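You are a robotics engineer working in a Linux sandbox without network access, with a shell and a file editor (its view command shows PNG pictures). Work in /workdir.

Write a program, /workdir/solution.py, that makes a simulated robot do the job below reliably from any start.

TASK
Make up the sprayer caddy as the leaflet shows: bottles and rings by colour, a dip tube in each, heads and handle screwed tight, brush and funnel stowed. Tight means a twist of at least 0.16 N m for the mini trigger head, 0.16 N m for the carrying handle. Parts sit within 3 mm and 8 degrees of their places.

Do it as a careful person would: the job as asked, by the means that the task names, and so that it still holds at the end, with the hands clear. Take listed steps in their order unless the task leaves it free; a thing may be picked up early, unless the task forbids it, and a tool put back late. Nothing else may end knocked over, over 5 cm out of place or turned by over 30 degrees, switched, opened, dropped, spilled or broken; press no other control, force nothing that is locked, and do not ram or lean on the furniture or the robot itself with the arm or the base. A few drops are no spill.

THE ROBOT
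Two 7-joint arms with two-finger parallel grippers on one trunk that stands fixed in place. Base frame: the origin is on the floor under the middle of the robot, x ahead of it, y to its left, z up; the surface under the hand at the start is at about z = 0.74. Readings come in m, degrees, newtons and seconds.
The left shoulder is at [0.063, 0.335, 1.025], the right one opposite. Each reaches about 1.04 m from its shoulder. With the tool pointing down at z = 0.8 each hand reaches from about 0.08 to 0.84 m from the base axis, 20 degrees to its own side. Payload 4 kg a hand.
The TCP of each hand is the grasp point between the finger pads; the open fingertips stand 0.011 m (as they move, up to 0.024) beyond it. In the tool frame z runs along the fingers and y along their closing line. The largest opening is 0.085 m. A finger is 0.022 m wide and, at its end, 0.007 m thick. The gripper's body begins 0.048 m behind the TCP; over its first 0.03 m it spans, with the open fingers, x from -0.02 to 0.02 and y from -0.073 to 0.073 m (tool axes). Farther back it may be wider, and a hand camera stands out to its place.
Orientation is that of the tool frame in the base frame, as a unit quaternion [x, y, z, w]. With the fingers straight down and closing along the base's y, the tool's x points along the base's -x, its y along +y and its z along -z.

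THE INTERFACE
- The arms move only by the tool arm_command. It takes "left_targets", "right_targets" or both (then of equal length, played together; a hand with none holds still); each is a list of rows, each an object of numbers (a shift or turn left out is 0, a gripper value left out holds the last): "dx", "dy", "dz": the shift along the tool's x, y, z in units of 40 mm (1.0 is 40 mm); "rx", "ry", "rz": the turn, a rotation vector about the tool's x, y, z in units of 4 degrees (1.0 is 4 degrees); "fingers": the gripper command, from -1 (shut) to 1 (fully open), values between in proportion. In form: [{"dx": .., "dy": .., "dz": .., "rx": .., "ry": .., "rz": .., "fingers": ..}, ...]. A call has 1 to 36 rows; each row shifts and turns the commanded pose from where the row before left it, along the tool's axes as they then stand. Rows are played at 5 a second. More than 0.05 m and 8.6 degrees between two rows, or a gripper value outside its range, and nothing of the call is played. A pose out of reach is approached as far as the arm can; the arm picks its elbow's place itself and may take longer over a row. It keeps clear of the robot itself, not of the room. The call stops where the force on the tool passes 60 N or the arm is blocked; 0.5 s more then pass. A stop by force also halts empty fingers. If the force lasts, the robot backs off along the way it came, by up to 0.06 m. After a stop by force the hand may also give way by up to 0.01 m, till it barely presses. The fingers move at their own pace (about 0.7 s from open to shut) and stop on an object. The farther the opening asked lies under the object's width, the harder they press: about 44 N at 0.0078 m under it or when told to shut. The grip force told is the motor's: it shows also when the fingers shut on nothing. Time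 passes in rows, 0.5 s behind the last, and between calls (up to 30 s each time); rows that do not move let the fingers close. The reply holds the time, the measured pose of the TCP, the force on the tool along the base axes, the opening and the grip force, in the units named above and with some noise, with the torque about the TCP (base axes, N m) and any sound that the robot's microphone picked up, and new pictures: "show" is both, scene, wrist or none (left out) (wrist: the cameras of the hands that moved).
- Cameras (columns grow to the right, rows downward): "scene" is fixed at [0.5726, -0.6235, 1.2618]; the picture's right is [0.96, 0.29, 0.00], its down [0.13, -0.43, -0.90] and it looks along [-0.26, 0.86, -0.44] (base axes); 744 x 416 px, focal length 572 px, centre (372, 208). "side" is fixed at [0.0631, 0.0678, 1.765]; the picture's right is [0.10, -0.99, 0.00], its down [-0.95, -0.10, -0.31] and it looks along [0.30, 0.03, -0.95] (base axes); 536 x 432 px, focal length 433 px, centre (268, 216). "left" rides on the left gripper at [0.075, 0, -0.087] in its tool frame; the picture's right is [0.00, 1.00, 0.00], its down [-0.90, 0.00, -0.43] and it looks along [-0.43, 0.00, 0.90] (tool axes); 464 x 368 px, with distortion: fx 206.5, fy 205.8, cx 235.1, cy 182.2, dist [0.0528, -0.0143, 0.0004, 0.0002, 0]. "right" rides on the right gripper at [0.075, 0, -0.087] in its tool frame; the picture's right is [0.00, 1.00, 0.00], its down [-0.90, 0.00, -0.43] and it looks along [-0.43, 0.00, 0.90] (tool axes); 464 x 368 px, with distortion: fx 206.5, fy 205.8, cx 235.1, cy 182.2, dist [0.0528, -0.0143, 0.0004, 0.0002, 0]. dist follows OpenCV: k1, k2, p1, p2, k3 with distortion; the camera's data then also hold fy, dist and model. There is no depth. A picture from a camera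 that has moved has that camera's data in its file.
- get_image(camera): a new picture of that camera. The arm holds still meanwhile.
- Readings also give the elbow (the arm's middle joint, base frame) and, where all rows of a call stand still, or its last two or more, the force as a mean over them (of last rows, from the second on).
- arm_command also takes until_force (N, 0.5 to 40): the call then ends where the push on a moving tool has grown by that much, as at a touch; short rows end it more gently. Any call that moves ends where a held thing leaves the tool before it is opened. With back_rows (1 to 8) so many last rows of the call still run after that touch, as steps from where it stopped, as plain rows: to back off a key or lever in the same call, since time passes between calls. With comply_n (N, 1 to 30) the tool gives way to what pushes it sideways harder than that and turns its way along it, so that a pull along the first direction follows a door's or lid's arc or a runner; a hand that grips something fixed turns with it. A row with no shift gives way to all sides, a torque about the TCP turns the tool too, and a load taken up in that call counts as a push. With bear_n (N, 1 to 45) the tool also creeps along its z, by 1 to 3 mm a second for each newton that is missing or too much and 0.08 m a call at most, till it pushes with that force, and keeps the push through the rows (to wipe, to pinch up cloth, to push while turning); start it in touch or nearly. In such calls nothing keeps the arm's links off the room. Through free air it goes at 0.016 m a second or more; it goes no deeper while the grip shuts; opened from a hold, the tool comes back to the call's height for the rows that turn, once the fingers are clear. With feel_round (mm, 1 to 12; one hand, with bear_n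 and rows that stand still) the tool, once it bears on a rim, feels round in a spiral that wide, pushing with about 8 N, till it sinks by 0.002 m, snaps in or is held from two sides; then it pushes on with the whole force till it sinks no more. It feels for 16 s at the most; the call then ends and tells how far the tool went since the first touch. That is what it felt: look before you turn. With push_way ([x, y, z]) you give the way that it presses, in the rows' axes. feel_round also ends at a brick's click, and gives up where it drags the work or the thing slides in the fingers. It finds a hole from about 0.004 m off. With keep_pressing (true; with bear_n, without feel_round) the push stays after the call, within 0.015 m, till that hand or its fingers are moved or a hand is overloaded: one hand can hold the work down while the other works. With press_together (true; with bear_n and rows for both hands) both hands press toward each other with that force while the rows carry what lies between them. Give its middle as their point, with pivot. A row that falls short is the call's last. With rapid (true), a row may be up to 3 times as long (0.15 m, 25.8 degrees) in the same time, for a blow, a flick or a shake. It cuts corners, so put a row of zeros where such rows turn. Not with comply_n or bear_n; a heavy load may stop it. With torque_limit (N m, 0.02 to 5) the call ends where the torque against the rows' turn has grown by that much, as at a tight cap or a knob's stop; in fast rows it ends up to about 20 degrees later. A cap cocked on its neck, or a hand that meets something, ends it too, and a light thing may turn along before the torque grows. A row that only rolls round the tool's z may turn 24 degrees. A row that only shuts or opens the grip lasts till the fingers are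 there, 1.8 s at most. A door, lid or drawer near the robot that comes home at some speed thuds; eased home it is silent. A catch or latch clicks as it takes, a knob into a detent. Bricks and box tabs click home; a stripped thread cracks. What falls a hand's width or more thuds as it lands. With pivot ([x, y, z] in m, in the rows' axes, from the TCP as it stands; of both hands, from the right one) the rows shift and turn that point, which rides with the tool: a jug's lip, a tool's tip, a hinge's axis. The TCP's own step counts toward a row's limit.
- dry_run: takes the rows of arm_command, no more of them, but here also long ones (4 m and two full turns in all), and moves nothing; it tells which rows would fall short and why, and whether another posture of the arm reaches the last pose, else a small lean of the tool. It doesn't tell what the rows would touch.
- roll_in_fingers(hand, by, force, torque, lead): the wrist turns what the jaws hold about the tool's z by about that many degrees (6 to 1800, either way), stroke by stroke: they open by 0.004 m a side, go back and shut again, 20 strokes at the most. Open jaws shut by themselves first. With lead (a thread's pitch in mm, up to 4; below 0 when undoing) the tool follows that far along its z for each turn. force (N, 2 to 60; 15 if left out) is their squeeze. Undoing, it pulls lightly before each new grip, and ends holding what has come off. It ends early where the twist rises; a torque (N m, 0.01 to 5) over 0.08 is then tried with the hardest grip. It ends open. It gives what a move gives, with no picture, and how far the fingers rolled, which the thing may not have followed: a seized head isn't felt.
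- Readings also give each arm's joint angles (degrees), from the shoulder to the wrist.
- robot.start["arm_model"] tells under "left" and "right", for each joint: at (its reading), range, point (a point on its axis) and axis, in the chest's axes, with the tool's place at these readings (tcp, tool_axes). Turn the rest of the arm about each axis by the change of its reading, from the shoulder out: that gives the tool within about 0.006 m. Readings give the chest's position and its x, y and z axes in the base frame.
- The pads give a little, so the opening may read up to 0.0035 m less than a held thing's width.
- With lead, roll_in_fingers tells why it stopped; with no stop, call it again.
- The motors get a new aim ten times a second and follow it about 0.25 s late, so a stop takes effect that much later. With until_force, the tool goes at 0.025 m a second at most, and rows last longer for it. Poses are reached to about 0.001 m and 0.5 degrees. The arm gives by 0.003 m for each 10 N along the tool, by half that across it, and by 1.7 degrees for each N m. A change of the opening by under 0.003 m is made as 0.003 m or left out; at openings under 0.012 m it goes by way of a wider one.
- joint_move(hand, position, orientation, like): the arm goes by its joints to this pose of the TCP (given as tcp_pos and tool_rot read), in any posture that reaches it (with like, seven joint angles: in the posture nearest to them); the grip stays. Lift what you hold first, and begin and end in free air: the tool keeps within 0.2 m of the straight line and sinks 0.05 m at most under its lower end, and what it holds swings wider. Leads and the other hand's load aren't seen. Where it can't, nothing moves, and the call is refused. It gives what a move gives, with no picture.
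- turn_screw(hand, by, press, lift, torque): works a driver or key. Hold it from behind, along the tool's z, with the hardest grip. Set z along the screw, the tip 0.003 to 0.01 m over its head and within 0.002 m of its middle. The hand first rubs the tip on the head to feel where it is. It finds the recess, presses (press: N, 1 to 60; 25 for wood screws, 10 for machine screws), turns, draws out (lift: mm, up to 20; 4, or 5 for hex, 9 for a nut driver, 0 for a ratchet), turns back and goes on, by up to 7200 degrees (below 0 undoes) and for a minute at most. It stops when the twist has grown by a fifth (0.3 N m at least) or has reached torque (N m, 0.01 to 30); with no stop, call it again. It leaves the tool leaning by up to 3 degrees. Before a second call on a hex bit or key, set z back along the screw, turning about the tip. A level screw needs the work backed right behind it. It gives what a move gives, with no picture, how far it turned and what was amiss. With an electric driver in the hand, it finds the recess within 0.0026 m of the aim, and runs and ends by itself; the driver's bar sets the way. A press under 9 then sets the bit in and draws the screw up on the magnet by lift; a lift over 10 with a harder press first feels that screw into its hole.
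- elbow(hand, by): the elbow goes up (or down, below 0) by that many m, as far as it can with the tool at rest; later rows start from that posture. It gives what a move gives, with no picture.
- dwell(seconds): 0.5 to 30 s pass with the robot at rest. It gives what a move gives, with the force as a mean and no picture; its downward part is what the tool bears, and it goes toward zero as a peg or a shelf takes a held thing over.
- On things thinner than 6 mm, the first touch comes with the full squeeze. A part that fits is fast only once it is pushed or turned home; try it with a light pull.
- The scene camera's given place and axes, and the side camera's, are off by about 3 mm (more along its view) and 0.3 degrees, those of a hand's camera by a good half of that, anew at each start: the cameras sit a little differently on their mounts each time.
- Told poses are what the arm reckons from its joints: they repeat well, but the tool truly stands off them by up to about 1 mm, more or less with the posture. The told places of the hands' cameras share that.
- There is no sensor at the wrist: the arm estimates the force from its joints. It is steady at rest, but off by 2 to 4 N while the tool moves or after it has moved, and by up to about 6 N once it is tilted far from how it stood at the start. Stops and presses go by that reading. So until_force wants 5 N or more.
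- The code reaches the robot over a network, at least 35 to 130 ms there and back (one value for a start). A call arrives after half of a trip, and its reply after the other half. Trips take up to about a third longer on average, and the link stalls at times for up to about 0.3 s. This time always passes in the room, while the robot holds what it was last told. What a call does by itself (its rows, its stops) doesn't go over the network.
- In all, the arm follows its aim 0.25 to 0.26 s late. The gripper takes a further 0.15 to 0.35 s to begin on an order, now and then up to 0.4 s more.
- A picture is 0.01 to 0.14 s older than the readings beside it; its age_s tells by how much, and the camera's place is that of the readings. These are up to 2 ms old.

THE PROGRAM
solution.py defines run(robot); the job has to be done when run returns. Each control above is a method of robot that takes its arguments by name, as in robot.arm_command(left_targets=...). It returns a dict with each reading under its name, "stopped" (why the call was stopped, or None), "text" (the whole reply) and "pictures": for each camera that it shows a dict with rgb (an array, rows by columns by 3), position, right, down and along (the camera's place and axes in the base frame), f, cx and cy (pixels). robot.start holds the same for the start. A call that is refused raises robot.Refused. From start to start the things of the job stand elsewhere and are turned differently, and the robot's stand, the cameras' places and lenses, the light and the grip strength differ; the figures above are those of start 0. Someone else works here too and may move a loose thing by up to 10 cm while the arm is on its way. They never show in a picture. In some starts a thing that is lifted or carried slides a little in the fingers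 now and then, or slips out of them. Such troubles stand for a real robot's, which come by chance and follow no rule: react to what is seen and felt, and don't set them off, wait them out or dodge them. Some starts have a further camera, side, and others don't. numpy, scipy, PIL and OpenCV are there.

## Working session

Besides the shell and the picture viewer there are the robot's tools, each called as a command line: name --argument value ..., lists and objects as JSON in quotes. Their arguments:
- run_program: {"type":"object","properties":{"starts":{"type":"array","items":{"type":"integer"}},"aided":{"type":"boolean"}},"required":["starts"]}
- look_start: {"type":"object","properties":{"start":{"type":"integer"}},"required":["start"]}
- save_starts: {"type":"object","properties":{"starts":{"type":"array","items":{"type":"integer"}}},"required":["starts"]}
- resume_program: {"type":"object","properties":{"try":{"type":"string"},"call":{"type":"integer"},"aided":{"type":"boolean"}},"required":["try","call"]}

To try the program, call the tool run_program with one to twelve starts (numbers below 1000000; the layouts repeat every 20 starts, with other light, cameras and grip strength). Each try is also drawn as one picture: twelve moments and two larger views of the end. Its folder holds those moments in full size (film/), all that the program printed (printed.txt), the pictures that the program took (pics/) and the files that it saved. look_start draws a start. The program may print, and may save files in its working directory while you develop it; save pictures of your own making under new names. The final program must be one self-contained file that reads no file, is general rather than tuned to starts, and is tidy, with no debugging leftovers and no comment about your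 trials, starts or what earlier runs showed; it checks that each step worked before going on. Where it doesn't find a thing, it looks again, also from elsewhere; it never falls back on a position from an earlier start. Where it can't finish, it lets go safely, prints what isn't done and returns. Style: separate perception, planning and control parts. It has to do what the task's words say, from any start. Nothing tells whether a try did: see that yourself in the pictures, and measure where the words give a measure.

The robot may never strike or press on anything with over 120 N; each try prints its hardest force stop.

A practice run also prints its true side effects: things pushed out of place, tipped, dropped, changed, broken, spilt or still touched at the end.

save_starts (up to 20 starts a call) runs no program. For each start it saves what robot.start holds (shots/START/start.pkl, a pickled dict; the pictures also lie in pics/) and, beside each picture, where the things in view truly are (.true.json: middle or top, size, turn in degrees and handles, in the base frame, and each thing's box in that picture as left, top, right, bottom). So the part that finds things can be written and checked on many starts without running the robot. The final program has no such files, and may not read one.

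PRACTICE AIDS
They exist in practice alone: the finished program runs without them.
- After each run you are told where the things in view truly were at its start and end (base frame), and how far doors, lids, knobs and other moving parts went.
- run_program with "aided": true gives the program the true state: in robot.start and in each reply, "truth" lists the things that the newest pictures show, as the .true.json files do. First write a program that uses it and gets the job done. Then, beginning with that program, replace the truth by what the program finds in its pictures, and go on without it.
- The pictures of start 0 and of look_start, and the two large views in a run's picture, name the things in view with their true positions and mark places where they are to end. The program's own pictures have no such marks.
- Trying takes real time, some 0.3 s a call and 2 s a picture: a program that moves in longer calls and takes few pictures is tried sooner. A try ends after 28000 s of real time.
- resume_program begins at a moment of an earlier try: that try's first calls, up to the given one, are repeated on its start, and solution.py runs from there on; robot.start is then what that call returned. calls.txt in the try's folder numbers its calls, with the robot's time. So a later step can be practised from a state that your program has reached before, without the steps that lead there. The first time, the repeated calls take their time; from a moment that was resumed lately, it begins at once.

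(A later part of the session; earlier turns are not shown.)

```bash
cd /workdir; cat src/g_job.py src/f3_skills.py
```

```text
# ======================================================================================
# The job
# ======================================================================================

class Job:
    """Fills the caddy's slots in the leaflet's order."""

    PATIENCE = 8        # failures after which a slot is given up

    def __init__(self, robot):
        self.body = Body(robot)
        self.scene = Scene(Bench(self.nearest_wall()))
        self.pilot = Pilot(self.body, self.scene)
        self.hands = Hands(self.body, self.scene, self.pilot)
        self.slot = None        # the one that is being worked on
        self.sought = []        # lost things that have been looked for

    def nearest_wall(self):
        """The wall on the left can be no nearer than the left arm stands at the start."""
        hand = carry(self.body.tool("left"), whole_hand(WIDEST).corners)[:, 1].max()
        arm = self.body.arms["left"].balls(self.body.joints("left"))[0][:, 1].max() + Arm.GIRTH
        return max(hand, arm, self.body.arms["left"].shoulder[1] + 0.12) + 5 * MM

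    def wanted(self, kind, colour):
        """How many things of a kind and colour the job needs but has not found."""
        needed = sum((slot.kind, slot.colour) == (kind, colour) and not slot.part for slot in self.scene.slots)
        return (needed if kind in FITS else 1) - len(self.scene.loose(kind, colour))

    def find_all(self, views, kind, colour=None, **where):
        """Searches the views for what is wanted of a kind; if they fall short, returns the best false trail."""
        while self.wanted(kind, colour) > 0:
            sighting = self.scene.find(views, kind, colour, **where)
            if not sighting.credible:
                return sighting
        return None

    def survey(self):
        scene = self.scene
        fixed = [self.body.view(camera, picture) for camera, picture in self.body.robot.start["pictures"].items()
                 if camera not in HANDS]
        views = self.pilot.scan_table()
        for hand in HANDS:
            own = [view for view in views if view.hand == hand]
            error = self.body.calibrate(hand, sorted(own, key=lambda view: view.pose[2, 2])[:2])
            for view in own:
                view.pose = view.pose @ error
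        scene.bench = Bench(find_wall(views) or scene.bench.wall, find_edge(views))
        scene.things = scene.others(scene.one("unseen"))
        self.find_all(views, "caddy")
        self.find_all(views + fixed, "leaflet", area=np.array([[0.65, -0.15], [1.0, 0.45]]))
        for kind in ("rack", "board"):
            self.find_all(views, kind)
        for kind, colour in itertools.product(("bottle", "ring"), POCKETS):
            self.find_all(views + fixed * (kind == "bottle"), kind, colour)
        for kind in ("handle", "tube", "brush"):
            self.find_all(views, kind)
        board = scene.one("board")
        views = [view for view in views if view.hand == "right"]
        if board:
            along = board.pose[:3, 0] * np.sign(board.pose[0, 0])
            stations = (0.12, PITCHED), (0.06, FACING), (-0.06, FACING), (-0.17, FACING)
            views += self.pilot.scan("right", [(*(board.centre + offset * along)[:2], 0.9, lean) for offset, lean in stations])
        self.find_all(views, "funnel")
        if board:
            self.find_all(views, "head", area=np.clip(board.centre[:2] + [[-0.28, -0.14], [0.28, 0.14]], *scene.area()))

    def hunt(self, kind, colour):
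        """Looks for what is missing: round where it was last, all over the table, and closely at what looked most like it."""
        scene = self.scene

        def look_round(point, reach, fallen):
            views, area = self.pilot.scan_round(point), scene.area(point, reach)
            if self.find_all(views, kind, colour, area=area) and fallen:
                self.find_all(views, kind, colour, area=scene.area(point, 0.1), fallen=True)

        for old in [thing for thing in scene.last_seen if (thing.kind, thing.colour) == (kind, colour)]:
            if self.wanted(kind, colour) > 0:
                look_round(old.centre, 0.16, kind in FITS)
        if self.wanted(kind, colour) > 0:
            views = self.pilot.scan_table()
            trails = [self.find_all(views, kind, colour, area=area) for area in [scene.area(), *scene.tiles()]]
            trails = sorted((trail for trail in trails if trail and trail.in_sight), key=lambda trail: -trail.quality)
            for place in distinct(trails[0].thing, [trail.thing.pose for trail in trails], 0.1, 2) if trails else ():
                if self.wanted(kind, colour) > 0:
                    look_round(carry(place, trails[0].thing.shape.centre), 0.08, kind in FITS)
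        if self.wanted(kind, colour) <= 0:
            scene.last_seen = [thing for thing in scene.last_seen if (thing.kind, thing.colour) != (kind, colour)]

    def catch_up(self):
        """Looks for what has gone from its place, so that the hands can keep clear of it."""
        while news := [thing for thing in self.scene.last_seen if thing not in self.sought]:
            self.sought += [thing for thing in news if thing.name == news[0].name]
            self.hunt(news[0].kind, news[0].colour)
        if not self.scene.one("caddy"):
            self.hunt("caddy", None)
        if not self.scene.one("caddy"):
            raise Trouble("the caddy is nowhere to be seen")

    def choose(self, slots):
        """The slot, part and plan to go on with, and the least room that the plan leaves."""
        for least_room, detours in ((1.5 * MM, False), (1.5 * MM, True), (0.3 * MM, True), (-1 * MM, True)):
            best = Plan(), None, None
            for slot in slots if slots[0].colour else slots[:1]:
                for part in self.scene.loose(slot.kind, slot.colour):
                    plan = self.hands.planner(part, least_room).plan(slot, self.scene.seat(slot), detours=detours)
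                    best = min(best, (plan, slot, part), key=lambda option: option[0].cost)
                    if best[0].cost < (2.3 if part.pose[2, 2] < 0.9 else 0.8):
                        return *best, least_room
            if best[0].start:
                return *best, least_room
        raise Trouble(f"no way to take and fit the {slots[0].name}")

    def carry_on(self, slot, part):
        """Takes a held part one step nearer to its slot. One that is held badly is put down, to be taken anew."""
        for least_room in (1.5 * MM, 0.0) if self.hands.doubts < 2 else ():
            step = self.hands.planner(part, least_room).plan(slot, self.scene.seat(slot), self.hands.held(part)).step
            if isinstance(step, Meeting):
                return self.hands.hand_over(part, step)
            if step:
                return self.hands.fit(part, slot, step) if step.in_slot else self.hands.set_down(part, step)
        slot.failures += 0.5
        return self.hands.put_away(part)

    def advance(self, slots):
        """One step towards filling one of the slots, which are all of a kind."""
        part = self.scene.load("left") or self.scene.load("right")
        if not part:
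            slots = sorted(slots, key=lambda slot: (not slot.part, slot.failures))
            self.slot = slots[0]
        self.catch_up()
        if part:
            return self.carry_on(self.slot, part)
        if self.slot.part:
            return self.hands.retighten(self.slot)
        if not self.scene.loose(self.slot.kind, self.slot.colour):
            self.hunt(self.slot.kind, self.slot.colour)
            self.slot.failures += 2 * (not self.scene.loose(self.slot.kind, self.slot.colour))
        plan, self.slot, part, least_room = self.choose(slots)
        return self.hands.take(part, plan.start, least_room)

    def recover(self):
        """Sorts out what the hands hold after a step that failed, and looks whether things still stand as they did."""
        target, self.hands.target = self.hands.target, None
        for hand in HANDS:
            self.body.rest(hand)
            if self.scene.load(hand) and not self.body.holds(hand):
                self.hands.release(self.scene.load(hand))
                target = None
            elif self.body.holds(hand) and not self.scene.load(hand):
                self.hands.let_go(hand, min(WIDEST, self.body.opening(hand) + 0.014))
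        if target:
            self.hands.misses.append(target.tool)
            self.hands.doubts += 0.5 * (not target.in_slot)
            if not self.scene.load(target.hand):
                self.scene.review(self.pilot.scan_round(target.tool[:3, 3]), target.tool[:3, 3], 0.1)

    def attempt(self, step, *arguments):
        """Runs a step and returns how much of a failure it was, from 0 to 1."""
        try:
            step(*arguments)
            return 0.0
        except Moved as moved:
            print(f"Not where it was: {moved}.")
            return 0.5
        except Exception as trouble:
            print(f"Trouble: {trouble}.")
            if step != self.recover:
                self.attempt(self.recover)
            return 1.0

    def open_slots(self, kind):
        """The slots of a kind that are still worth a try and have all that goes under them."""
        slots = self.scene.slots
        return [slot for k, slot in enumerate(slots) if slot.kind == kind and not slot.done and slot.failures < self.PATIENCE
                and all(other.done for other in slots[:k] if slot.pocket and other.pocket == slot.pocket)]

    def empty_hands(self):
        for hand, _ in itertools.product(HANDS, range(10)):
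            if self.scene.load(hand):
                self.attempt(self.hands.put_away, self.scene.load(hand))

    def run(self):
        if self.attempt(self.survey):
            self.attempt(self.survey)
        for kind in FITS:
            while slots := self.open_slots(kind):
                failure = self.attempt(self.advance, slots)
                for slot in [self.slot] if self.slot in slots else slots:
                    slot.failures += failure
                if self.slot.failures >= self.PATIENCE:
                    self.empty_hands()
        for hand in HANDS:
            self.attempt(self.pilot.park, hand)
        undone = [slot.name for slot in self.scene.slots if not slot.done]
        print("Not done: " + ", ".join(undone) + "." if undone else "The caddy is made up.")


def run(robot):
    cv2.setNumThreads(1)
    Job(robot).run()
# ======================================================================================
# Control: taking, passing, fitting and tightening parts
# ======================================================================================

SQUEEZE = 0.008         # how far under a part's width the fingers are told to close
TOUCH = 7.0             # the push, in newtons, that counts as having arrived on something
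HOLD_DOWN = 18.0        # the push that keeps the caddy from turning along with a tight thread
TIGHT = 0.35            # the twist, in N m, to which threads are tightened: what is asked, plus the readings' error
LAST_TURN = 65.0        # the last degrees of a thread, which are taken in small steps


class Moved(Exception):
    """Something is not where it was when the step was planned."""


def aligned(place, seat, turns):
    """The seat, spun about its axis as near to a part's present pose as the part's symmetry allows."""
    R = swing(place[:3, 2], seat[:3, 2]) @ place[:3, :3]
    if turns:
        R = turn(Z, wrap(heading(seat[:3, 0]) - heading(R[:, 0]), 360 / turns)) @ R
    return pose(seat[:3, 3], R)


def tap_offsets(first_way, done, count):
    """Sideways shifts at which to try for a mouth: the aim itself, then on outward from where the last tries ended."""
    circles = ((0.8 * MM, 6), (1.55 * MM, 12), (2.3 * MM, 12))
    offsets = [radius * turn(Z, 360 * (k // 2) / n + 180 * (k % 2)) @ first_way for radius, n in circles for k in range(n)]
    first = done - done // count
    return [np.zeros(3)] + [offsets[(first + k) % len(offsets)] for k in range(count - 1)]


def is_tight(twists):
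    """Whether the last twists, counted from that of free turning, show a tight thread in spite of their noise."""
    return sum(twists[-3:]) > 3 * TIGHT or sum(twists[-1:]) > TIGHT + 0.4


class Hands:
    """The skills. Each one checks its result and raises Trouble or Moved where it falls short."""

    def __init__(self, body, scene, pilot):
        self.body, self.scene, self.pilot = body, scene, pilot
        self.grasp = None       # with which the part is held
        self.hold = None
        self.doubts = 0         # how often that hold has given reason to take the part anew
        self.target = None      # the stop that a hand is working at
        self.misses = []        # the tool poses of those at which it has failed

    def planner(self, part, least_room=1.5 * MM):
        return Planner(self.body.arms, self.scene.things, self.scene.bench,
                       {hand: self.body.joints(hand) for hand in HANDS}, part, least_room, self.misses)

    def held(self, part):
        """The grasp as it is now, after what the pictures showed."""
        return Grasp(invert(part.pose), self.grasp.width, self.grasp.cost, self.grasp.final)

    def review(self, views, focus, reach=0.05):
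        gone = self.scene.review(views, focus, reach) if views else []
        if gone:
            raise Moved(", ".join(thing.name for thing in gone))

    def close_on(self, hand, grasp):
        self.body.grip(hand, grasp.width - SQUEEZE)
        return self.body.holds(hand) and -5 * MM < self.body.opening(hand) - grasp.width < 3 * MM

    def measure(self, part, view, across=None):
        if self.scene.measure_load(part, view, self.hold).support <= Hold.LEAST_SUPPORT:
            self.doubts += 1
            raise Trouble(f"the {part.name} is not in the hand as it should be")
        if across and self.scene.register(across):
            self.scene.cross_check(part, view, across, self.hold)
        if part.kind in ("ring", "handle") and self.grasp.final and self.tipped(part):
            self.doubts += 2
            raise Trouble(f"the {part.name} has tipped in the fingers")

    def tipped(self, part):
        return angle_between(self.grasp.tool[2, :3], part.pose[:3, 2]) > 8

    def grip_resting(self, part, stop, least_room):
        """Closes a hand on a resting part, and looks at it on the way."""
        hand, spin, self.target = stop.hand, invert(part.pose) @ stop.place, stop

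        def follow_part():
            planned, stop.place = stop.place, part.pose @ spin
            if (difference(part, planned, stop.place) > 0.02
                    or not self.planner(part, least_room - 1.2 * MM).complete(stop, stop.rise, [stop.way])):
                raise Moved(part.name)

        self.pilot.park(OTHER[hand])
        self.body.grip(hand, stop.opening)
        views = self.pilot.overlook(hand, stop.backed_off, stop.tool[:3, 3])
        self.review(views, part.centre)
        for _ in range(3):
< truncated lines 293-303 >
...body.move(hand, stop.tool, step=0.005, until_force=TOUCH)
        if gap(self.body.tool(hand), stop.tool) > 2.5 * MM or not self.close_on(hand, stop.grasp):
            self.let_go(hand, stop.opening)
            raise Trouble(f"the {hand} hand did not get hold of the {part.name}")
        self.grasp = stop.grasp

    def take(self, part, stop, least_room):
        hand = stop.hand
        self.grip_resting(part, stop, least_room)
        part.pose, part.hand = invert(self.body.tool(hand)) @ stop.place, hand
        part.pose[1, 3] = invert(stop.grasp.tool)[1, 3]
        self.hold, self.doubts = Hold(part.pose, SURE if stop.place[2, 2] > 0.9999 else UNSURE), 0
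        self.pilot.creep(hand, stop.lifted, stop.clear)
        self.measure(part, self.pilot.look(hand))

    def let_go(self, hand, opening, distance=BACK_OFF):
        self.body.grip(hand, opening)
        self.pilot.creep(hand, advanced(self.body.tool(hand), -distance))

    def hand_over(self, part, meeting):
        giver, taker, grasp = part.hand, meeting.taker, meeting.grasp
        self.doubts += 1
        self.pilot.park(taker)
        self.pilot.travel(giver, meeting.place @ invert(part.pose))
        self.body.grip(taker, grasp.width + 0.014)
        tool = meeting.place @ grasp.tool
        afar = self.pilot.look_from(taker, [tool @ pose([-aside, 0, -back]) for aside in (0.06, 0.03, 0) for back in (0.07, 0.09)])
        views = [afar] if afar else []
        self.pilot.travel(taker, advanced(tool, -BACK_OFF))
        sighting = self.scene.measure_offered(part, views + [self.pilot.look(taker)])
        self.pilot.check_load(giver)
        if not sighting.credible:
            raise Trouble(f"the {taker} hand does not see the {part.name} where it is held out")
        place = self.body.tool(giver) @ sighting.thing.pose
        tool = place @ grasp.tool
        self.pilot.creep(taker, advanced(tool, -BACK_OFF))
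        self.pilot.creep(taker, tool)
        if not self.close_on(taker, grasp):
            self.let_go(taker, grasp.width + 0.014)
            raise Trouble(f"the {taker} hand did not get hold of the {part.name}")
        part.pose, part.hand = invert(grasp.tool), taker
        opening, self.grasp, self.hold, self.doubts = self.grasp.width + 0.014, grasp, Hold(part.pose, UNSURE), 0
        self.let_go(giver, opening, BACK_OFF + 0.02)
        self.pilot.park(giver)
        self.measure(part, self.pilot.look(taker))

    def set_down(self, part, stop):
        hand, self.target = stop.hand, stop
        self.pilot.park(OTHER[hand])
        self.review(self.pilot.overlook(hand, stop.clear, stop.place[:3, 3]), stop.place[:3, 3])
        self.pilot.travel(hand, stop.clear)
        self.scene.measure_load(part, self.pilot.look(hand), self.hold)
        tool = stop.place @ invert(part.pose)
        self.pilot.creep(hand, shifted(tool, 8 * MM * Z))
        self.body.move(hand, shifted(tool, -5 * MM * Z), step=1.2 * MM, until_force=TOUCH)
        self.pilot.check_load(hand)
        part.pose, part.hand = stop.place, None
        self.let_go(hand, stop.opening)

    def put_away(self, part):
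        """Leaves a held part on the table in a steady pose; failing that as it hangs, and failing that on what is under it."""
        self.doubts += 1
        hand, planner = part.hand, self.planner(part, 0.0)
        if self.doubts < 6:
            stop = cheapest(stop for stops in planner.set_downs([(hand, self.held(part))]) for stop in stops.values())
            if stop:
                return self.set_down(part, stop)
        tool = self.body.tool(hand)
        tool = shifted(tool, (TABLE - self.pilot.posture(hand).lowest(tool)) * Z)
        if self.doubts < 8:
            self.pilot.park(OTHER[hand])
            tools = [shifted(tool, (spot - carry(tool, part.centre)) * [1, 1, 0] + 0.03 * Z) for spot in planner.free_spots(10)]
            if not self.pilot.reach_any(hand, tools):
                self.pilot.rise(hand)
                raise Trouble(f"no place to leave the {part.name}")
        drop = self.body.tool(hand)[2, 3] - tool[2, 3] + 0.01
        self.body.move(hand, shifted(self.body.tool(hand), -drop * Z), step=3 * MM, until_force=TOUCH)
        self.release(part)
        return self.let_go(hand, min(WIDEST, self.body.opening(hand) + 0.02))

    def release(self, part):
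        """Notes that a part has left the hand for a place that is still to be found."""
        part.pose, part.hand = self.body.tool(part.hand) @ part.pose, None
        self.scene.lose(part)

    def line_up(self, part, slot, stop):
        """Brings the part to just over its slot's mouth; returns the tool pose at which it will be in."""
        hand, mouth = stop.hand, self.scene.seat(slot)[:3, 3] + slot.fit.depth * Z
        self.pilot.park(OTHER[hand])
        views = self.pilot.overlook(hand, stop.clear, mouth)
        self.review(views, self.scene.one("caddy").centre, 0)

        def aim():
            seat = shifted(self.scene.aim(slot, views), slot.fit.slide * Z)
            stop.place = aligned(stop.place, seat, 4 * (slot.kind == "bottle"))
            stop.grasp = self.held(part)

        aim()
        self.pilot.travel(hand, stop.clear)
        self.pilot.creep(hand, shifted(stop.lifted, 2 * MM * Z))
        for _ in range(3):
            views.append(self.pilot.look(hand))
            before = stop.tool
            self.review(views, self.scene.one("caddy").centre, 0)
            showing = [view for view in views if self.scene.shows_end(part, view)]
            self.measure(part, (showing or views)[-1], self.body.look("scene"))
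            aim()
            if gap(before, stop.tool) < 2.5 * MM and turn_between(before, stop.tool) < 2:
                break
            self.pilot.creep(hand, stop.lifted)

    def press_in(self, part, slot, stop):
        """Lowers the part into its slot, tapping round the mouth where it does not go in at once; False if it never does."""
        hand, fit = stop.hand, slot.fit
        height = fit.depth - fit.slide + 3 * MM
        beyond = 0 if fit.slide else -8 * MM if fit.thread else -3 * MM
        for offset in tap_offsets(unit(stop.tool[:3, 0] * [1, 1, 0]), self.hold.taps, fit.taps):
            levels = [height]
            while levels[-1] > beyond:
                slow = levels[-1] > height - 8 * MM or levels[-1] < 9 * MM
                levels.append(max(beyond, levels[-1] - (1.3 * MM if slow else 4 * MM)))
            poses = [shifted(stop.tool, offset + level * Z) for level in levels]
            self.body.move(hand, poses[0], until_force=GUARD)
            if gap(self.body.tool(hand), poses[0]) > 5 * MM or turn_between(self.body.tool(hand), poses[0]) > 3:
                return False
            self.body.play(hand, poses, until_force=TOUCH)
            self.pilot.check_load(hand)
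            height = self.body.tool(hand)[2, 3] - stop.tool[2, 3]
            if height < fit.slack:
                return height > -6 * MM
            self.hold.taps += 1
            height += 2 * MM
            self.body.move(hand, shifted(self.body.tool(hand), 2 * MM * Z))
        return slot.kind == "head" and self.has_caught(slot, hand)

    def has_caught(self, slot, hand):
        """Tries a head that may only stand on the rim with a short pull. If the bottle comes along, both are set back."""
        low = self.body.tool(hand)
        self.pilot.creep(hand, shifted(low, 0.02 * Z))
        caught = self.scene.has_risen(slot, self.pilot.look(hand), 0.02)
        if caught:
            self.body.move(hand, shifted(low, -5 * MM * Z), step=1.3 * MM, until_force=TOUCH)
        return caught

    def start_thread(self, slot, hand, axis_point):
        """Gives a head its first turn. It is safe to let go of if that draws it down, or if it stands a pull."""
        height = self.body.tool(hand)[2, 3]
        self.wind(slot, hand, axis_point, self.free_turn(hand, axis_point, -1, 250), 7.5, bear_n=12, torque_limit=0.35)
        sunk = height - self.body.tool(hand)[2, 3]
        self.body.relax(hand)
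        return sunk > 1.3 * MM or self.has_caught(slot, hand)

    def sits_square(self, part, stop):
        """Whether a part that has met its slot's rim has kept its pose in the fingers."""
        self.scene.measure_load(part, self.pilot.look(stop.hand), self.hold)
        self.doubts += self.tipped(part)
        return not self.tipped(part)

    def fit(self, part, slot, stop):
        hand, taps, self.target, slot.wound = stop.hand, self.hold.taps, stop, 0.0
        self.line_up(part, slot, stop)
        is_in = self.press_in(part, slot, stop)
        axis_point = carry(self.body.tool(hand), part.pose[:3, 3])
        if is_in and slot.kind == "head":
            is_in = self.start_thread(slot, hand, axis_point)
        elif is_in and slot.kind == "ring" and self.hold.taps > taps:
            is_in = self.sits_square(part, stop)
        if not is_in:
            self.doubts += 1
            lifted = pose(stop.lifted[:3, 3], self.body.aims[hand][:3, :3])
            self.pilot.creep(hand, lifted, shifted(lifted, stop.way))
            raise Trouble(f"the {slot.name} does not go in")
        self.scene.put_in(slot, part, self.body.tool(hand) @ part.pose, slot.wound)
        self.finish(slot, stop, axis_point)

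    def finish(self, slot, stop, axis_point):
        """Tightens the part if it has a thread, lets go of it and sees whether it sits as it should."""
        hand = stop.hand
        try:
            if slot.fit.thread:
                self.tighten(slot, hand, axis_point)
            slot.done = True
        finally:
            self.body.relax(hand)
            self.let_go(hand, stop.opening)
        views = [self.pilot.look(hand)]
        self.review(views, self.scene.one("caddy").centre, 0)
        if not self.scene.inspect(slot, views):
            self.make_sure_of(slot)

    def make_sure_of(self, slot):
        """Looks at the slot's part from several sides, and gives it up for lost if it is not where it belongs."""
        views = self.pilot.scan_round(slot.part.centre, max(0.95, slot.part.centre[2] + 0.12))
        self.review(views, self.scene.one("caddy").centre, 0)
        if not self.scene.inspect(slot, views):
            self.scene.vacate(slot)
            raise Trouble(f"the {slot.name} does not sit as it should")

    def retighten(self, slot):
        """Takes hold of a part that has been left loose on its thread, and goes on."""
        part = slot.part
        self.make_sure_of(slot)
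        planner = self.planner(part)
        nodes, rise = [node for node in planner.nodes if node[1].final], slot.fit.depth + slot.fit.thread + HOVER
        stop = cheapest(planner.stops(nodes, [part.pose], rise).values())
        if not stop:
            raise Trouble(f"no way to get hold of the {slot.name}")
        self.grip_resting(part, stop, 1.5 * MM)
        self.finish(slot, stop, stop.place[:3, 3])

    def free_turn(self, hand, axis_point, way, most):
        """How far the hand can turn about an upright axis: anticlockwise from above (way 1) or clockwise (way -1)."""
        arm, space, tool = self.body.arms[hand], self.pilot.space(hand), self.body.tool(hand)
        q, free = self.body.joints(hand), 0
        while free < most:
            postures = arm.follow(q, [turned(tool, Z, way * (free + more), axis_point) for more in (5, 10)])
            if (postures is None or arm.margin(postures[-1]) < min(0, arm.margin(q))
                    or space.elbow_room(postures[-1:])[0] < min(0.012, space.elbow_room(q[None])[0])):
                break
            q, free = postures[-1], free + 10
        return min(free, most)

    def wind(self, slot, hand, axis_point, degrees, step, **options):
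        """Turns the hand clockwise along the slot's thread."""
        aim, before = self.body.aims[hand], heading(self.body.tool(hand)[:3, 0])
        angles = np.linspace(0, degrees, 1 + int(np.ceil(degrees / step)))[1:]
        poses = [shifted(turned(aim, Z, -angle, axis_point), -slot.fit.thread * angle / slot.fit.winding * Z) for angle in angles]
        self.body.play(hand, poses, still=2, **options)
        angle = (before - heading(self.body.tool(hand)[:3, 0]) + 10) % 360 - 10
        slot.wound += angle
        slot.spin -= angle

    def regrip(self, hand, axis_point):
        """Opens wide, stands upright, goes back by half a turn if there is room for that, and grips again."""
        tool = self.body.tool(hand)
        tool = pose([*axis_point[:2], tool[2, 3]], swing(tool[:3, 2], -Z) @ tool[:3, :3])
        self.body.relax(hand)
        self.body.grip(hand, WIDEST)
        self.body.move(hand, tool)
        if self.free_turn(hand, axis_point, 1, 180) == 180:
            if not self.body.play(hand, [turned(tool, Z, angle, axis_point) for angle in np.linspace(0, 180, 25)[1:]]):
                raise Trouble(f"the {hand} hand met something while it turned back")
        elif self.free_turn(hand, axis_point, -1, 40) < 40:
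            raise Trouble(f"the {hand} hand has no room to turn")
        if not self.close_on(hand, self.grasp):
            raise Trouble(f"the {hand} hand lost its grip")

    def tighten(self, slot, hand, axis_point):
        """Screws the slot's part down until the twist stays well over that of its free turning.

        It runs down in long strokes. The last of the way goes in small steps, while the hand holds the caddy down.
        A twist that comes before the thread's end counts only if it also pries the fingers open.
        """
        self.body.rest(hand)
        idle, twists, width, wary_until = [0.0, self.body.twist(hand)], [], self.body.opening(hand), 0.0
        pried_open = False
        while not (is_tight(twists) and (pried_open or slot.to_go < LAST_TURN)):
            free = self.free_turn(hand, axis_point, -1, 250)
            if slot.to_go < -800:
                raise Trouble(f"the {slot.name} does not get tight")
            if free < 20:
                self.regrip(hand, axis_point)
                twists, width = [], self.body.opening(hand)
            elif slot.to_go > LAST_TURN and slot.wound >= wary_until:
                stroke = min(free, slot.to_go - LAST_TURN + 5, 250 if slot.wound else 40)
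                self.wind(slot, hand, axis_point, stroke, 7.5, bear_n=12, torque_limit=0.35)
                if self.body.readings["stopped"]:
                    wary_until = slot.wound + 60
                else:
                    idle, twists, width = idle + [self.body.twist(hand)], [], self.body.opening(hand)
            else:
                if self.body.push(hand) < HOLD_DOWN - 7:
                    self.body.play(hand, [], still=4, bear_n=HOLD_DOWN)
                near = sum(twists[-1:]) > TIGHT / 2 or -50 < wrap(slot.to_go) < 15
                self.wind(slot, hand, axis_point, 4 if near else 10, 4, bear_n=HOLD_DOWN)
                pried_open = self.body.opening(hand) > width + 0.15 * MM
                twists.append(self.body.twist(hand) - np.median(idle[-5:]) + 0.1 * pried_open)
```

```bash
cd /workdir; cat src/c3_scene.py
```

```text
# ======================================================================================
# Perception: what is on the table, kept up to date
# ======================================================================================

FIXED = ("unseen", "neighbours", "leaflet")
PERCHES = dict(tube=10 * MM, brush=8 * MM, funnel=8 * MM, head=11 * MM)      # heights in the rack or on a peg
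SURE = (0.7, 0.4, 0.25), (0.3, 0.8, 0.5)      # how well (mm, degrees) the pose in the hand of a part that stood is known
UNSURE = (1.2, 0.4, 1.0), (0.7, 3.0, 1.5)     # and that of one that lay, was handed over or has slid


@dataclass
class Bench:
    """The limits of the table top."""
    wall: float             # the y of the wall on the left
    edge: float = None      # the x of the near edge, if that has been seen

    @property
    def bears_from(self):
        """The x from which on the table is sure to be there."""
        return self.edge or 0.33

    @property
    def corners(self):
        return [self.edge or 0.21, -0.32], [0.92, self.wall]


@dataclass
class Hold:
    """What is known of a part's pose in the hand from the way it was taken."""
    pose: np.ndarray
    spread: tuple
    tolerance: float = 3.0      # pixels by which the part may be off in the next picture without having slid
    taps: int = 0               # tries at the slot's mouth that have missed with this hold
    LEAST_SUPPORT = 0.42


def upright(T, height):
    return pose([*T[:2, 3], height], swing(T[:3, 2], Z) @ T[:3, :3])


def is_at(T, seat, tolerance):
    return gap(T, seat) < tolerance and angle_between(T[:3, 2], Z) < 7


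def settle(thing):
    """Puts a thing back on what it rests on, so that errors of height and tilt do not add up from fit to fit."""
    floors = [TABLE + height for height in (0, PERCHES.get(thing.kind, 0)) if abs(thing.pose[2, 3] - TABLE - height) < 4 * MM]
    if floors and angle_between(thing.pose[:3, 2], Z) < 4 and thing.kind != "funnel":
        thing.pose = upright(thing.pose, floors[0])
    else:
        thing.pose = shifted(thing.pose, max(0, TABLE - carry(thing.pose, thing.shape.corners)[:, 2].min()) * Z)
    return thing


class Scene:
    """The things that are known, and how far the caddy has been made up."""

    def __init__(self, bench):
        self.bench = bench
        self.things = [make("unseen", pose([0, 0, TABLE]))]
        self.last_seen = []     # things that are no longer where they were
        self.slots = [Slot(kind, pocket) for kind in FITS for pocket in (POCKETS if kind in ("bottle", *ON_BOTTLE) else [None])]

    def one(self, kind):
        return next((thing for thing in self.things if thing.kind == kind), None)

    def others(self, *things):
        return [thing for thing in self.things if thing not in things]

    def load(self, hand):
        return next((thing for thing in self.things if thing.hand == hand), None)

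    @property
    def seated(self):
        return [slot.part for slot in self.slots if slot.part]

    @property
    def resting(self):
        return [thing for thing in self.things if not thing.hand]

    def loose(self, kind, colour=None):
        return [thing for thing in self.others(*self.seated) if (thing.kind, thing.colour) == (kind, colour)]

    def slot(self, kind, pocket):
        return next(slot for slot in self.slots if (slot.kind, slot.pocket) == (kind, pocket))

    def stack(self, slot):
        """The parts in the slot's pocket."""
        return [other.part for other in self.slots if other.pocket == slot.pocket and other.part]

    def area(self, centre=(0.5, 0.1), reach=1.0):
        """The corners of the part of the table that lies round a point."""
        return np.clip(np.array(centre)[:2] + [[-reach], [reach]], *self.bench.corners)

    def tiles(self):
        """Nine areas that cover the table between them."""
        low, high = self.area()
        return [self.area(low + (high - low) * share, 0.16) for share in itertools.product((1 / 6, 1 / 2, 5 / 6), repeat=2)]

    def seat(self, slot):
        """The pose of a part that has just been set into the slot."""
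        return self.one("caddy").pose @ pose([*slot.spot, slot.height])

    def reseat(self):
        """Lets the parts in the caddy follow it."""
        for slot in self.slots:
            if slot.part:
                slot.part.pose = self.seat(slot) @ pose(-slot.sunk * Z, turn(Z, slot.spin))

    def made_up(self, place):
        """The caddy together with what has been put in, as one thing."""
        parts = [(slot.kind, slot.colour, (*slot.spot, slot.height - slot.sunk), slot.spin)
                 for slot in self.slots if slot.part]
        return Thing("caddy", made_up_shape(tuple(parts)), place)

    def put_in(self, slot, part, place, wound=0.0):
        slot.part, slot.wound, part.hand = part, wound, None
        slot.spin = heading((invert(self.seat(slot)) @ place)[:3, 0])
        if slot.kind == "bottle":
            slot.spin -= wrap(slot.spin, 90)
        self.reseat()

    def lose(self, thing):
        """Forgets a thing's place; the parts in the caddy go with it."""
        self.things = self.others(thing, *self.seated * (thing.kind == "caddy"))
        self.last_seen.append(thing)

    def vacate(self, slot):
        """Notes that the slot's part is not where it was put."""
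        self.lose(slot.part)
        slot.part, slot.done = None, False

    def add(self, thing):
        """Takes in a thing that has been found. One that stands on a thread of its kind may have caught, so it stays there."""
        self.things.append(settle(make(thing.kind, thing.pose, thing.colour)))
        if thing.kind == "caddy":
            self.things += self.seated
            self.reseat()
        elif thing.kind == "rack" and not self.one("neighbours"):
            self.things.append(make("neighbours", thing.pose))
        for slot in self.slots if self.one("caddy") else ():
            if slot.fit.thread and slot.kind == thing.kind and not slot.part and is_at(thing.pose, self.seat(slot), 7 * MM):
                self.put_in(slot, self.things[-1], thing.pose)

    def usual_places(self, kind):
        rack = self.one("rack")
        places = np.array([rack.pose @ pose(np.array(place) * MM) for place in RACK_PLACES.get(kind, []) if rack])
        return places[is_vacant(make(kind, np.eye(4)), places, self.things)] if len(places) else []

    def find(self, views, kind, colour=None, area=None, fallen=False):
        """Searches the views for one more thing of a kind, and adds it if the sighting that is returned is credible.

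        A fallen thing may have come to rest on others, at any angle, or in one of its own slots.
        """
        thing = self.made_up(np.eye(4)) if kind == "caddy" else make(kind, np.eye(4), colour)
        guesses, floors = list(self.usual_places(kind)), [TABLE + 4 * MM * (kind == "head")]
        if fallen and self.one("caddy"):
            floors += [TABLE + height for height in (0.035, 0.06, 0.085, 0.11)]
            guesses += [self.seat(slot) for slot in self.slots if (slot.kind, slot.colour, slot.part) == (kind, colour, None)]
        for place in self.usual_places(kind) if kind != "funnel" else ():
            sighting = examine(Evidence(views, self.things), thing.at(place), (3, 3, 0.7), 0.01)
            if sighting.credible:
                break
        else:
            sighting = search(views, self.things, thing, self.area() if area is None else area, floors, guesses, fallen)
        if sighting.credible:
            self.add(sighting.thing)
        return sighting

    def recheck(self, thing, views, near):
        """Tells whether a resting thing may still be there. Good views of it, or a clear shift, correct its pose."""
        if thing.kind == "caddy":
            self.reseat()
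        evidence = Evidence(views, self.others(thing))
        trusted = near and (stands(thing) or len(views) > 1)
        sighting = examine(evidence, thing.at(thing.pose), *freedom(thing))
        in_sight = sighting.in_sight or sighting.edges > 100
        if in_sight and (sighting.support < 0.62 or (trusted and thing.kind == "head")):
            sighting = polish(evidence, sighting, *freedom(thing), tries=2 * (sighting.support < 0.62))
        if len(views) > 1:
            latest = judge(evidence.only(views[-1:]), sighting.thing)
            if latest.in_sight and latest.support < 0.3:        # it has been moved since the earlier views
                return self.recheck(thing, views[-1:], near)
        has_shifted = np.linalg.norm((sighting.thing.centre - thing.centre)[:2]) > 5 * MM
        if sighting.credible and (trusted or has_shifted):
            thing.pose = sighting.thing.pose
            settle(thing)
            self.reseat()
        return sighting.credible or not in_sight or (sighting.support > 0.44 and not has_shifted)

    def review(self, views, focus, reach=0.05):
        """Fits the things round a point anew and glances at the others; those that have gone are lost and returned."""
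        gone = []
        for thing in self.others(*self.seated):
            if thing.hand or thing.kind in FIXED:
                continue
            near = thing.shape.distance(carry(invert(thing.pose), [focus]))[0] <= reach
            if not near:
                if len(views) > 1 or thing.kind in ("tube", "brush") or not views[0].covers(*views[0].project(thing.centre), 10):
                    continue
                match, seen = Evidence(views, self.others(thing)).match(thing, thing.pose[None])
                if seen[0] < 0.4 or match[0] > -0.25:
                    continue
            if not self.recheck(thing, views, near):
                gone.append(thing)
        for thing in gone:
            self.lose(thing)
        return gone

    def measure_load(self, part, view, hold):
        """Fits a held part in its hand. It is near the pose in which it was taken, unless it has slid since."""
        evidence = Evidence([view], self.others(part))
        down = np.abs(view.tools[part.hand][2, :3]) * [1, 0, 1]
        pinch = pinch_point(view.openings[part.hand])

        def refit(T, shift=(2, 0.5, 2), tilt=(0.7, 3, 1), blurs=FINE):
            return examine(evidence, part.at(T, part.hand), shift, tilt, pinch, blurs)

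        best = examine(evidence, part.at(hold.pose, part.hand), *hold.spread, blurs=FINE)
        slid = refit(part.pose, np.hypot(0.5, 4 * down), (0.7, 10, 1), MEDIUM)
        if best.support < 0.6 or view.shift(part, (slid if slid.quality > best.quality + 0.04 else best).thing) > hold.tolerance:
            starts = np.array([shifted(turned(part.pose, Y, angle, pinch), 4.5 * MM * way)
                               for angle in range(-72, 73, 4) for way in (0 * X, X, -X, Z, -Z, 2.2 * down)])
            rough = [refit(T, blurs=(2.5, 1.2)) for T in starts[np.argsort(-evidence.match(part, starts)[0])[:70]]]
            starts = [option.thing.pose for option in sorted(rough, key=lambda option: -option.weight)]
            slid = max([slid] + [refit(T) for T in distinct(part, starts, 2.5 * MM, 5)],
                       key=lambda option: option.weight - 0.06 * best.edges * ramp(view.shift(part, option.thing), 2.5, 5))
            shift = view.shift(part, slid.thing)
            if shift > hold.tolerance and slid.weight > best.weight + best.edges * np.interp(shift, [2.5, 5], [-0.02, 0.06]):
                best, hold.pose, hold.spread = slid, slid.thing.pose, UNSURE
        if best.support > Hold.LEAST_SUPPORT:
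            part.pose, hold.tolerance = best.thing.pose, 1.6
        return best

    def shows_end(self, part, view):
        """Whether the other things leave the view of a held part's leading end free."""
        ring = box((-4 * MM, 4 * MM), (-4 * MM, 4 * MM), [0])
        return not view.hidden(carry(view.placed(part), ring), self.others(part)).any()

    def register(self, view):
        """Corrects a fixed camera's view so that it shows the caddy where the hands have found it; False if it does not show it."""
        caddy = self.one("caddy")
        whole, evidence = self.made_up(caddy.pose), Evidence([view], self.others(caddy, *self.seated))
        steps = np.arange(-24, 25, 3) * MM
        starts = np.array([shifted(caddy.pose, offset) for offset in box(steps, steps, [0]) @ view.pose[:3, :3].T])
        sighting = examine(evidence, whole.at(starts[np.argmax(evidence.match(whole, starts)[0])]), 4, 0.3, blurs=FINE)
        view.pose = caddy.pose @ invert(sighting.thing.pose) @ view.pose
        return sighting.support > 0.55

    def cross_check(self, part, own, across, hold):
        """Fits a held part once more, with a view from across the table: its own hand's camera is a poor judge of depth."""
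        evidence, pinch = Evidence([own, across], self.others(part)), pinch_point(own.openings[part.hand])
        found = examine(evidence, part.at(part.pose, part.hand), (4, 0.5, 4), (0.7, 5, 1), pinch).thing
        if judge(evidence.only([across]), found).support > 0.6:
            if difference(part, part.pose, found.pose) > 2 * MM:
                hold.pose, hold.spread = found.pose, UNSURE
            part.pose = found.pose

    def measure_offered(self, part, views):
        """Fits a held part as the other hand's camera sees it, and returns that sighting."""
        evidence, spread = Evidence(views, self.others(part)), (3, min(6, np.degrees(0.004 / part.shape.radius)))
        sighting = examine(evidence, part.at(part.pose, part.hand), *spread, blurs=COARSE)
        return polish(evidence, sighting, *spread, tries=2 + 5 * (sighting.support < 0.65))

    def aim(self, slot, views):
        """The slot's seat as the views show it. A bottle has play in its pocket, and so has the tube in the bottle."""
        self.reseat()
        seat = self.seat(slot)
        if slot.kind in ON_BOTTLE:
            stack = self.stack(slot)
            unknowns = [Unknown(part, (1.0, 1.0, 0.7), (0.01, 0.01, 1.5)) for part in stack]
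            fit_edges(unknowns, views, self.things, blurs=FINE)
            shares = [dict(bottle=1.0, ring=0.5, tube=2.0)[part.kind] for part in stack]
            seat[:2, 3] = np.average([part.pose[:2, 3] for part in stack], axis=0, weights=shares)
            self.reseat()
        return seat

    def has_risen(self, slot, view, rise):
        """Whether the view shows the ring under a slot so much higher than it should sit."""
        ring, evidence = self.slot("ring", slot.pocket).part, Evidence([view], self.others(*self.resting))
        low, high = (evidence.match(ring, shifted(ring.pose, height * Z)[None])[0][0] for height in (0, rise))
        return high > low

    def inspect(self, slot, views):
        """Tells whether the slot's part is seen where it belongs. Of a screwed part, it also measures the spin."""
        self.reseat()
        part, evidence = slot.part, Evidence(views, self.others(slot.part))
        spread = (1.5, 1.5, 2), (1.5, 1.5, 8 if slot.fit.thread else 2)
        sighting = examine(evidence, part.at(part.pose), *spread)
        if slot.fit.thread and sighting.support < 0.55:
            sighting = max((examine(evidence, part.at(part.pose @ spin), *spread) for spin in spins(0)), key=lambda s: s.support)
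        found = sighting.thing.pose
        if slot.fit.thread and sighting.credible:
            slot.spin = heading((invert(self.seat(slot)) @ found)[:3, 0])
            self.reseat()
        return sighting.support > 0.45 and is_at(found, part.pose, 4 * MM)
```

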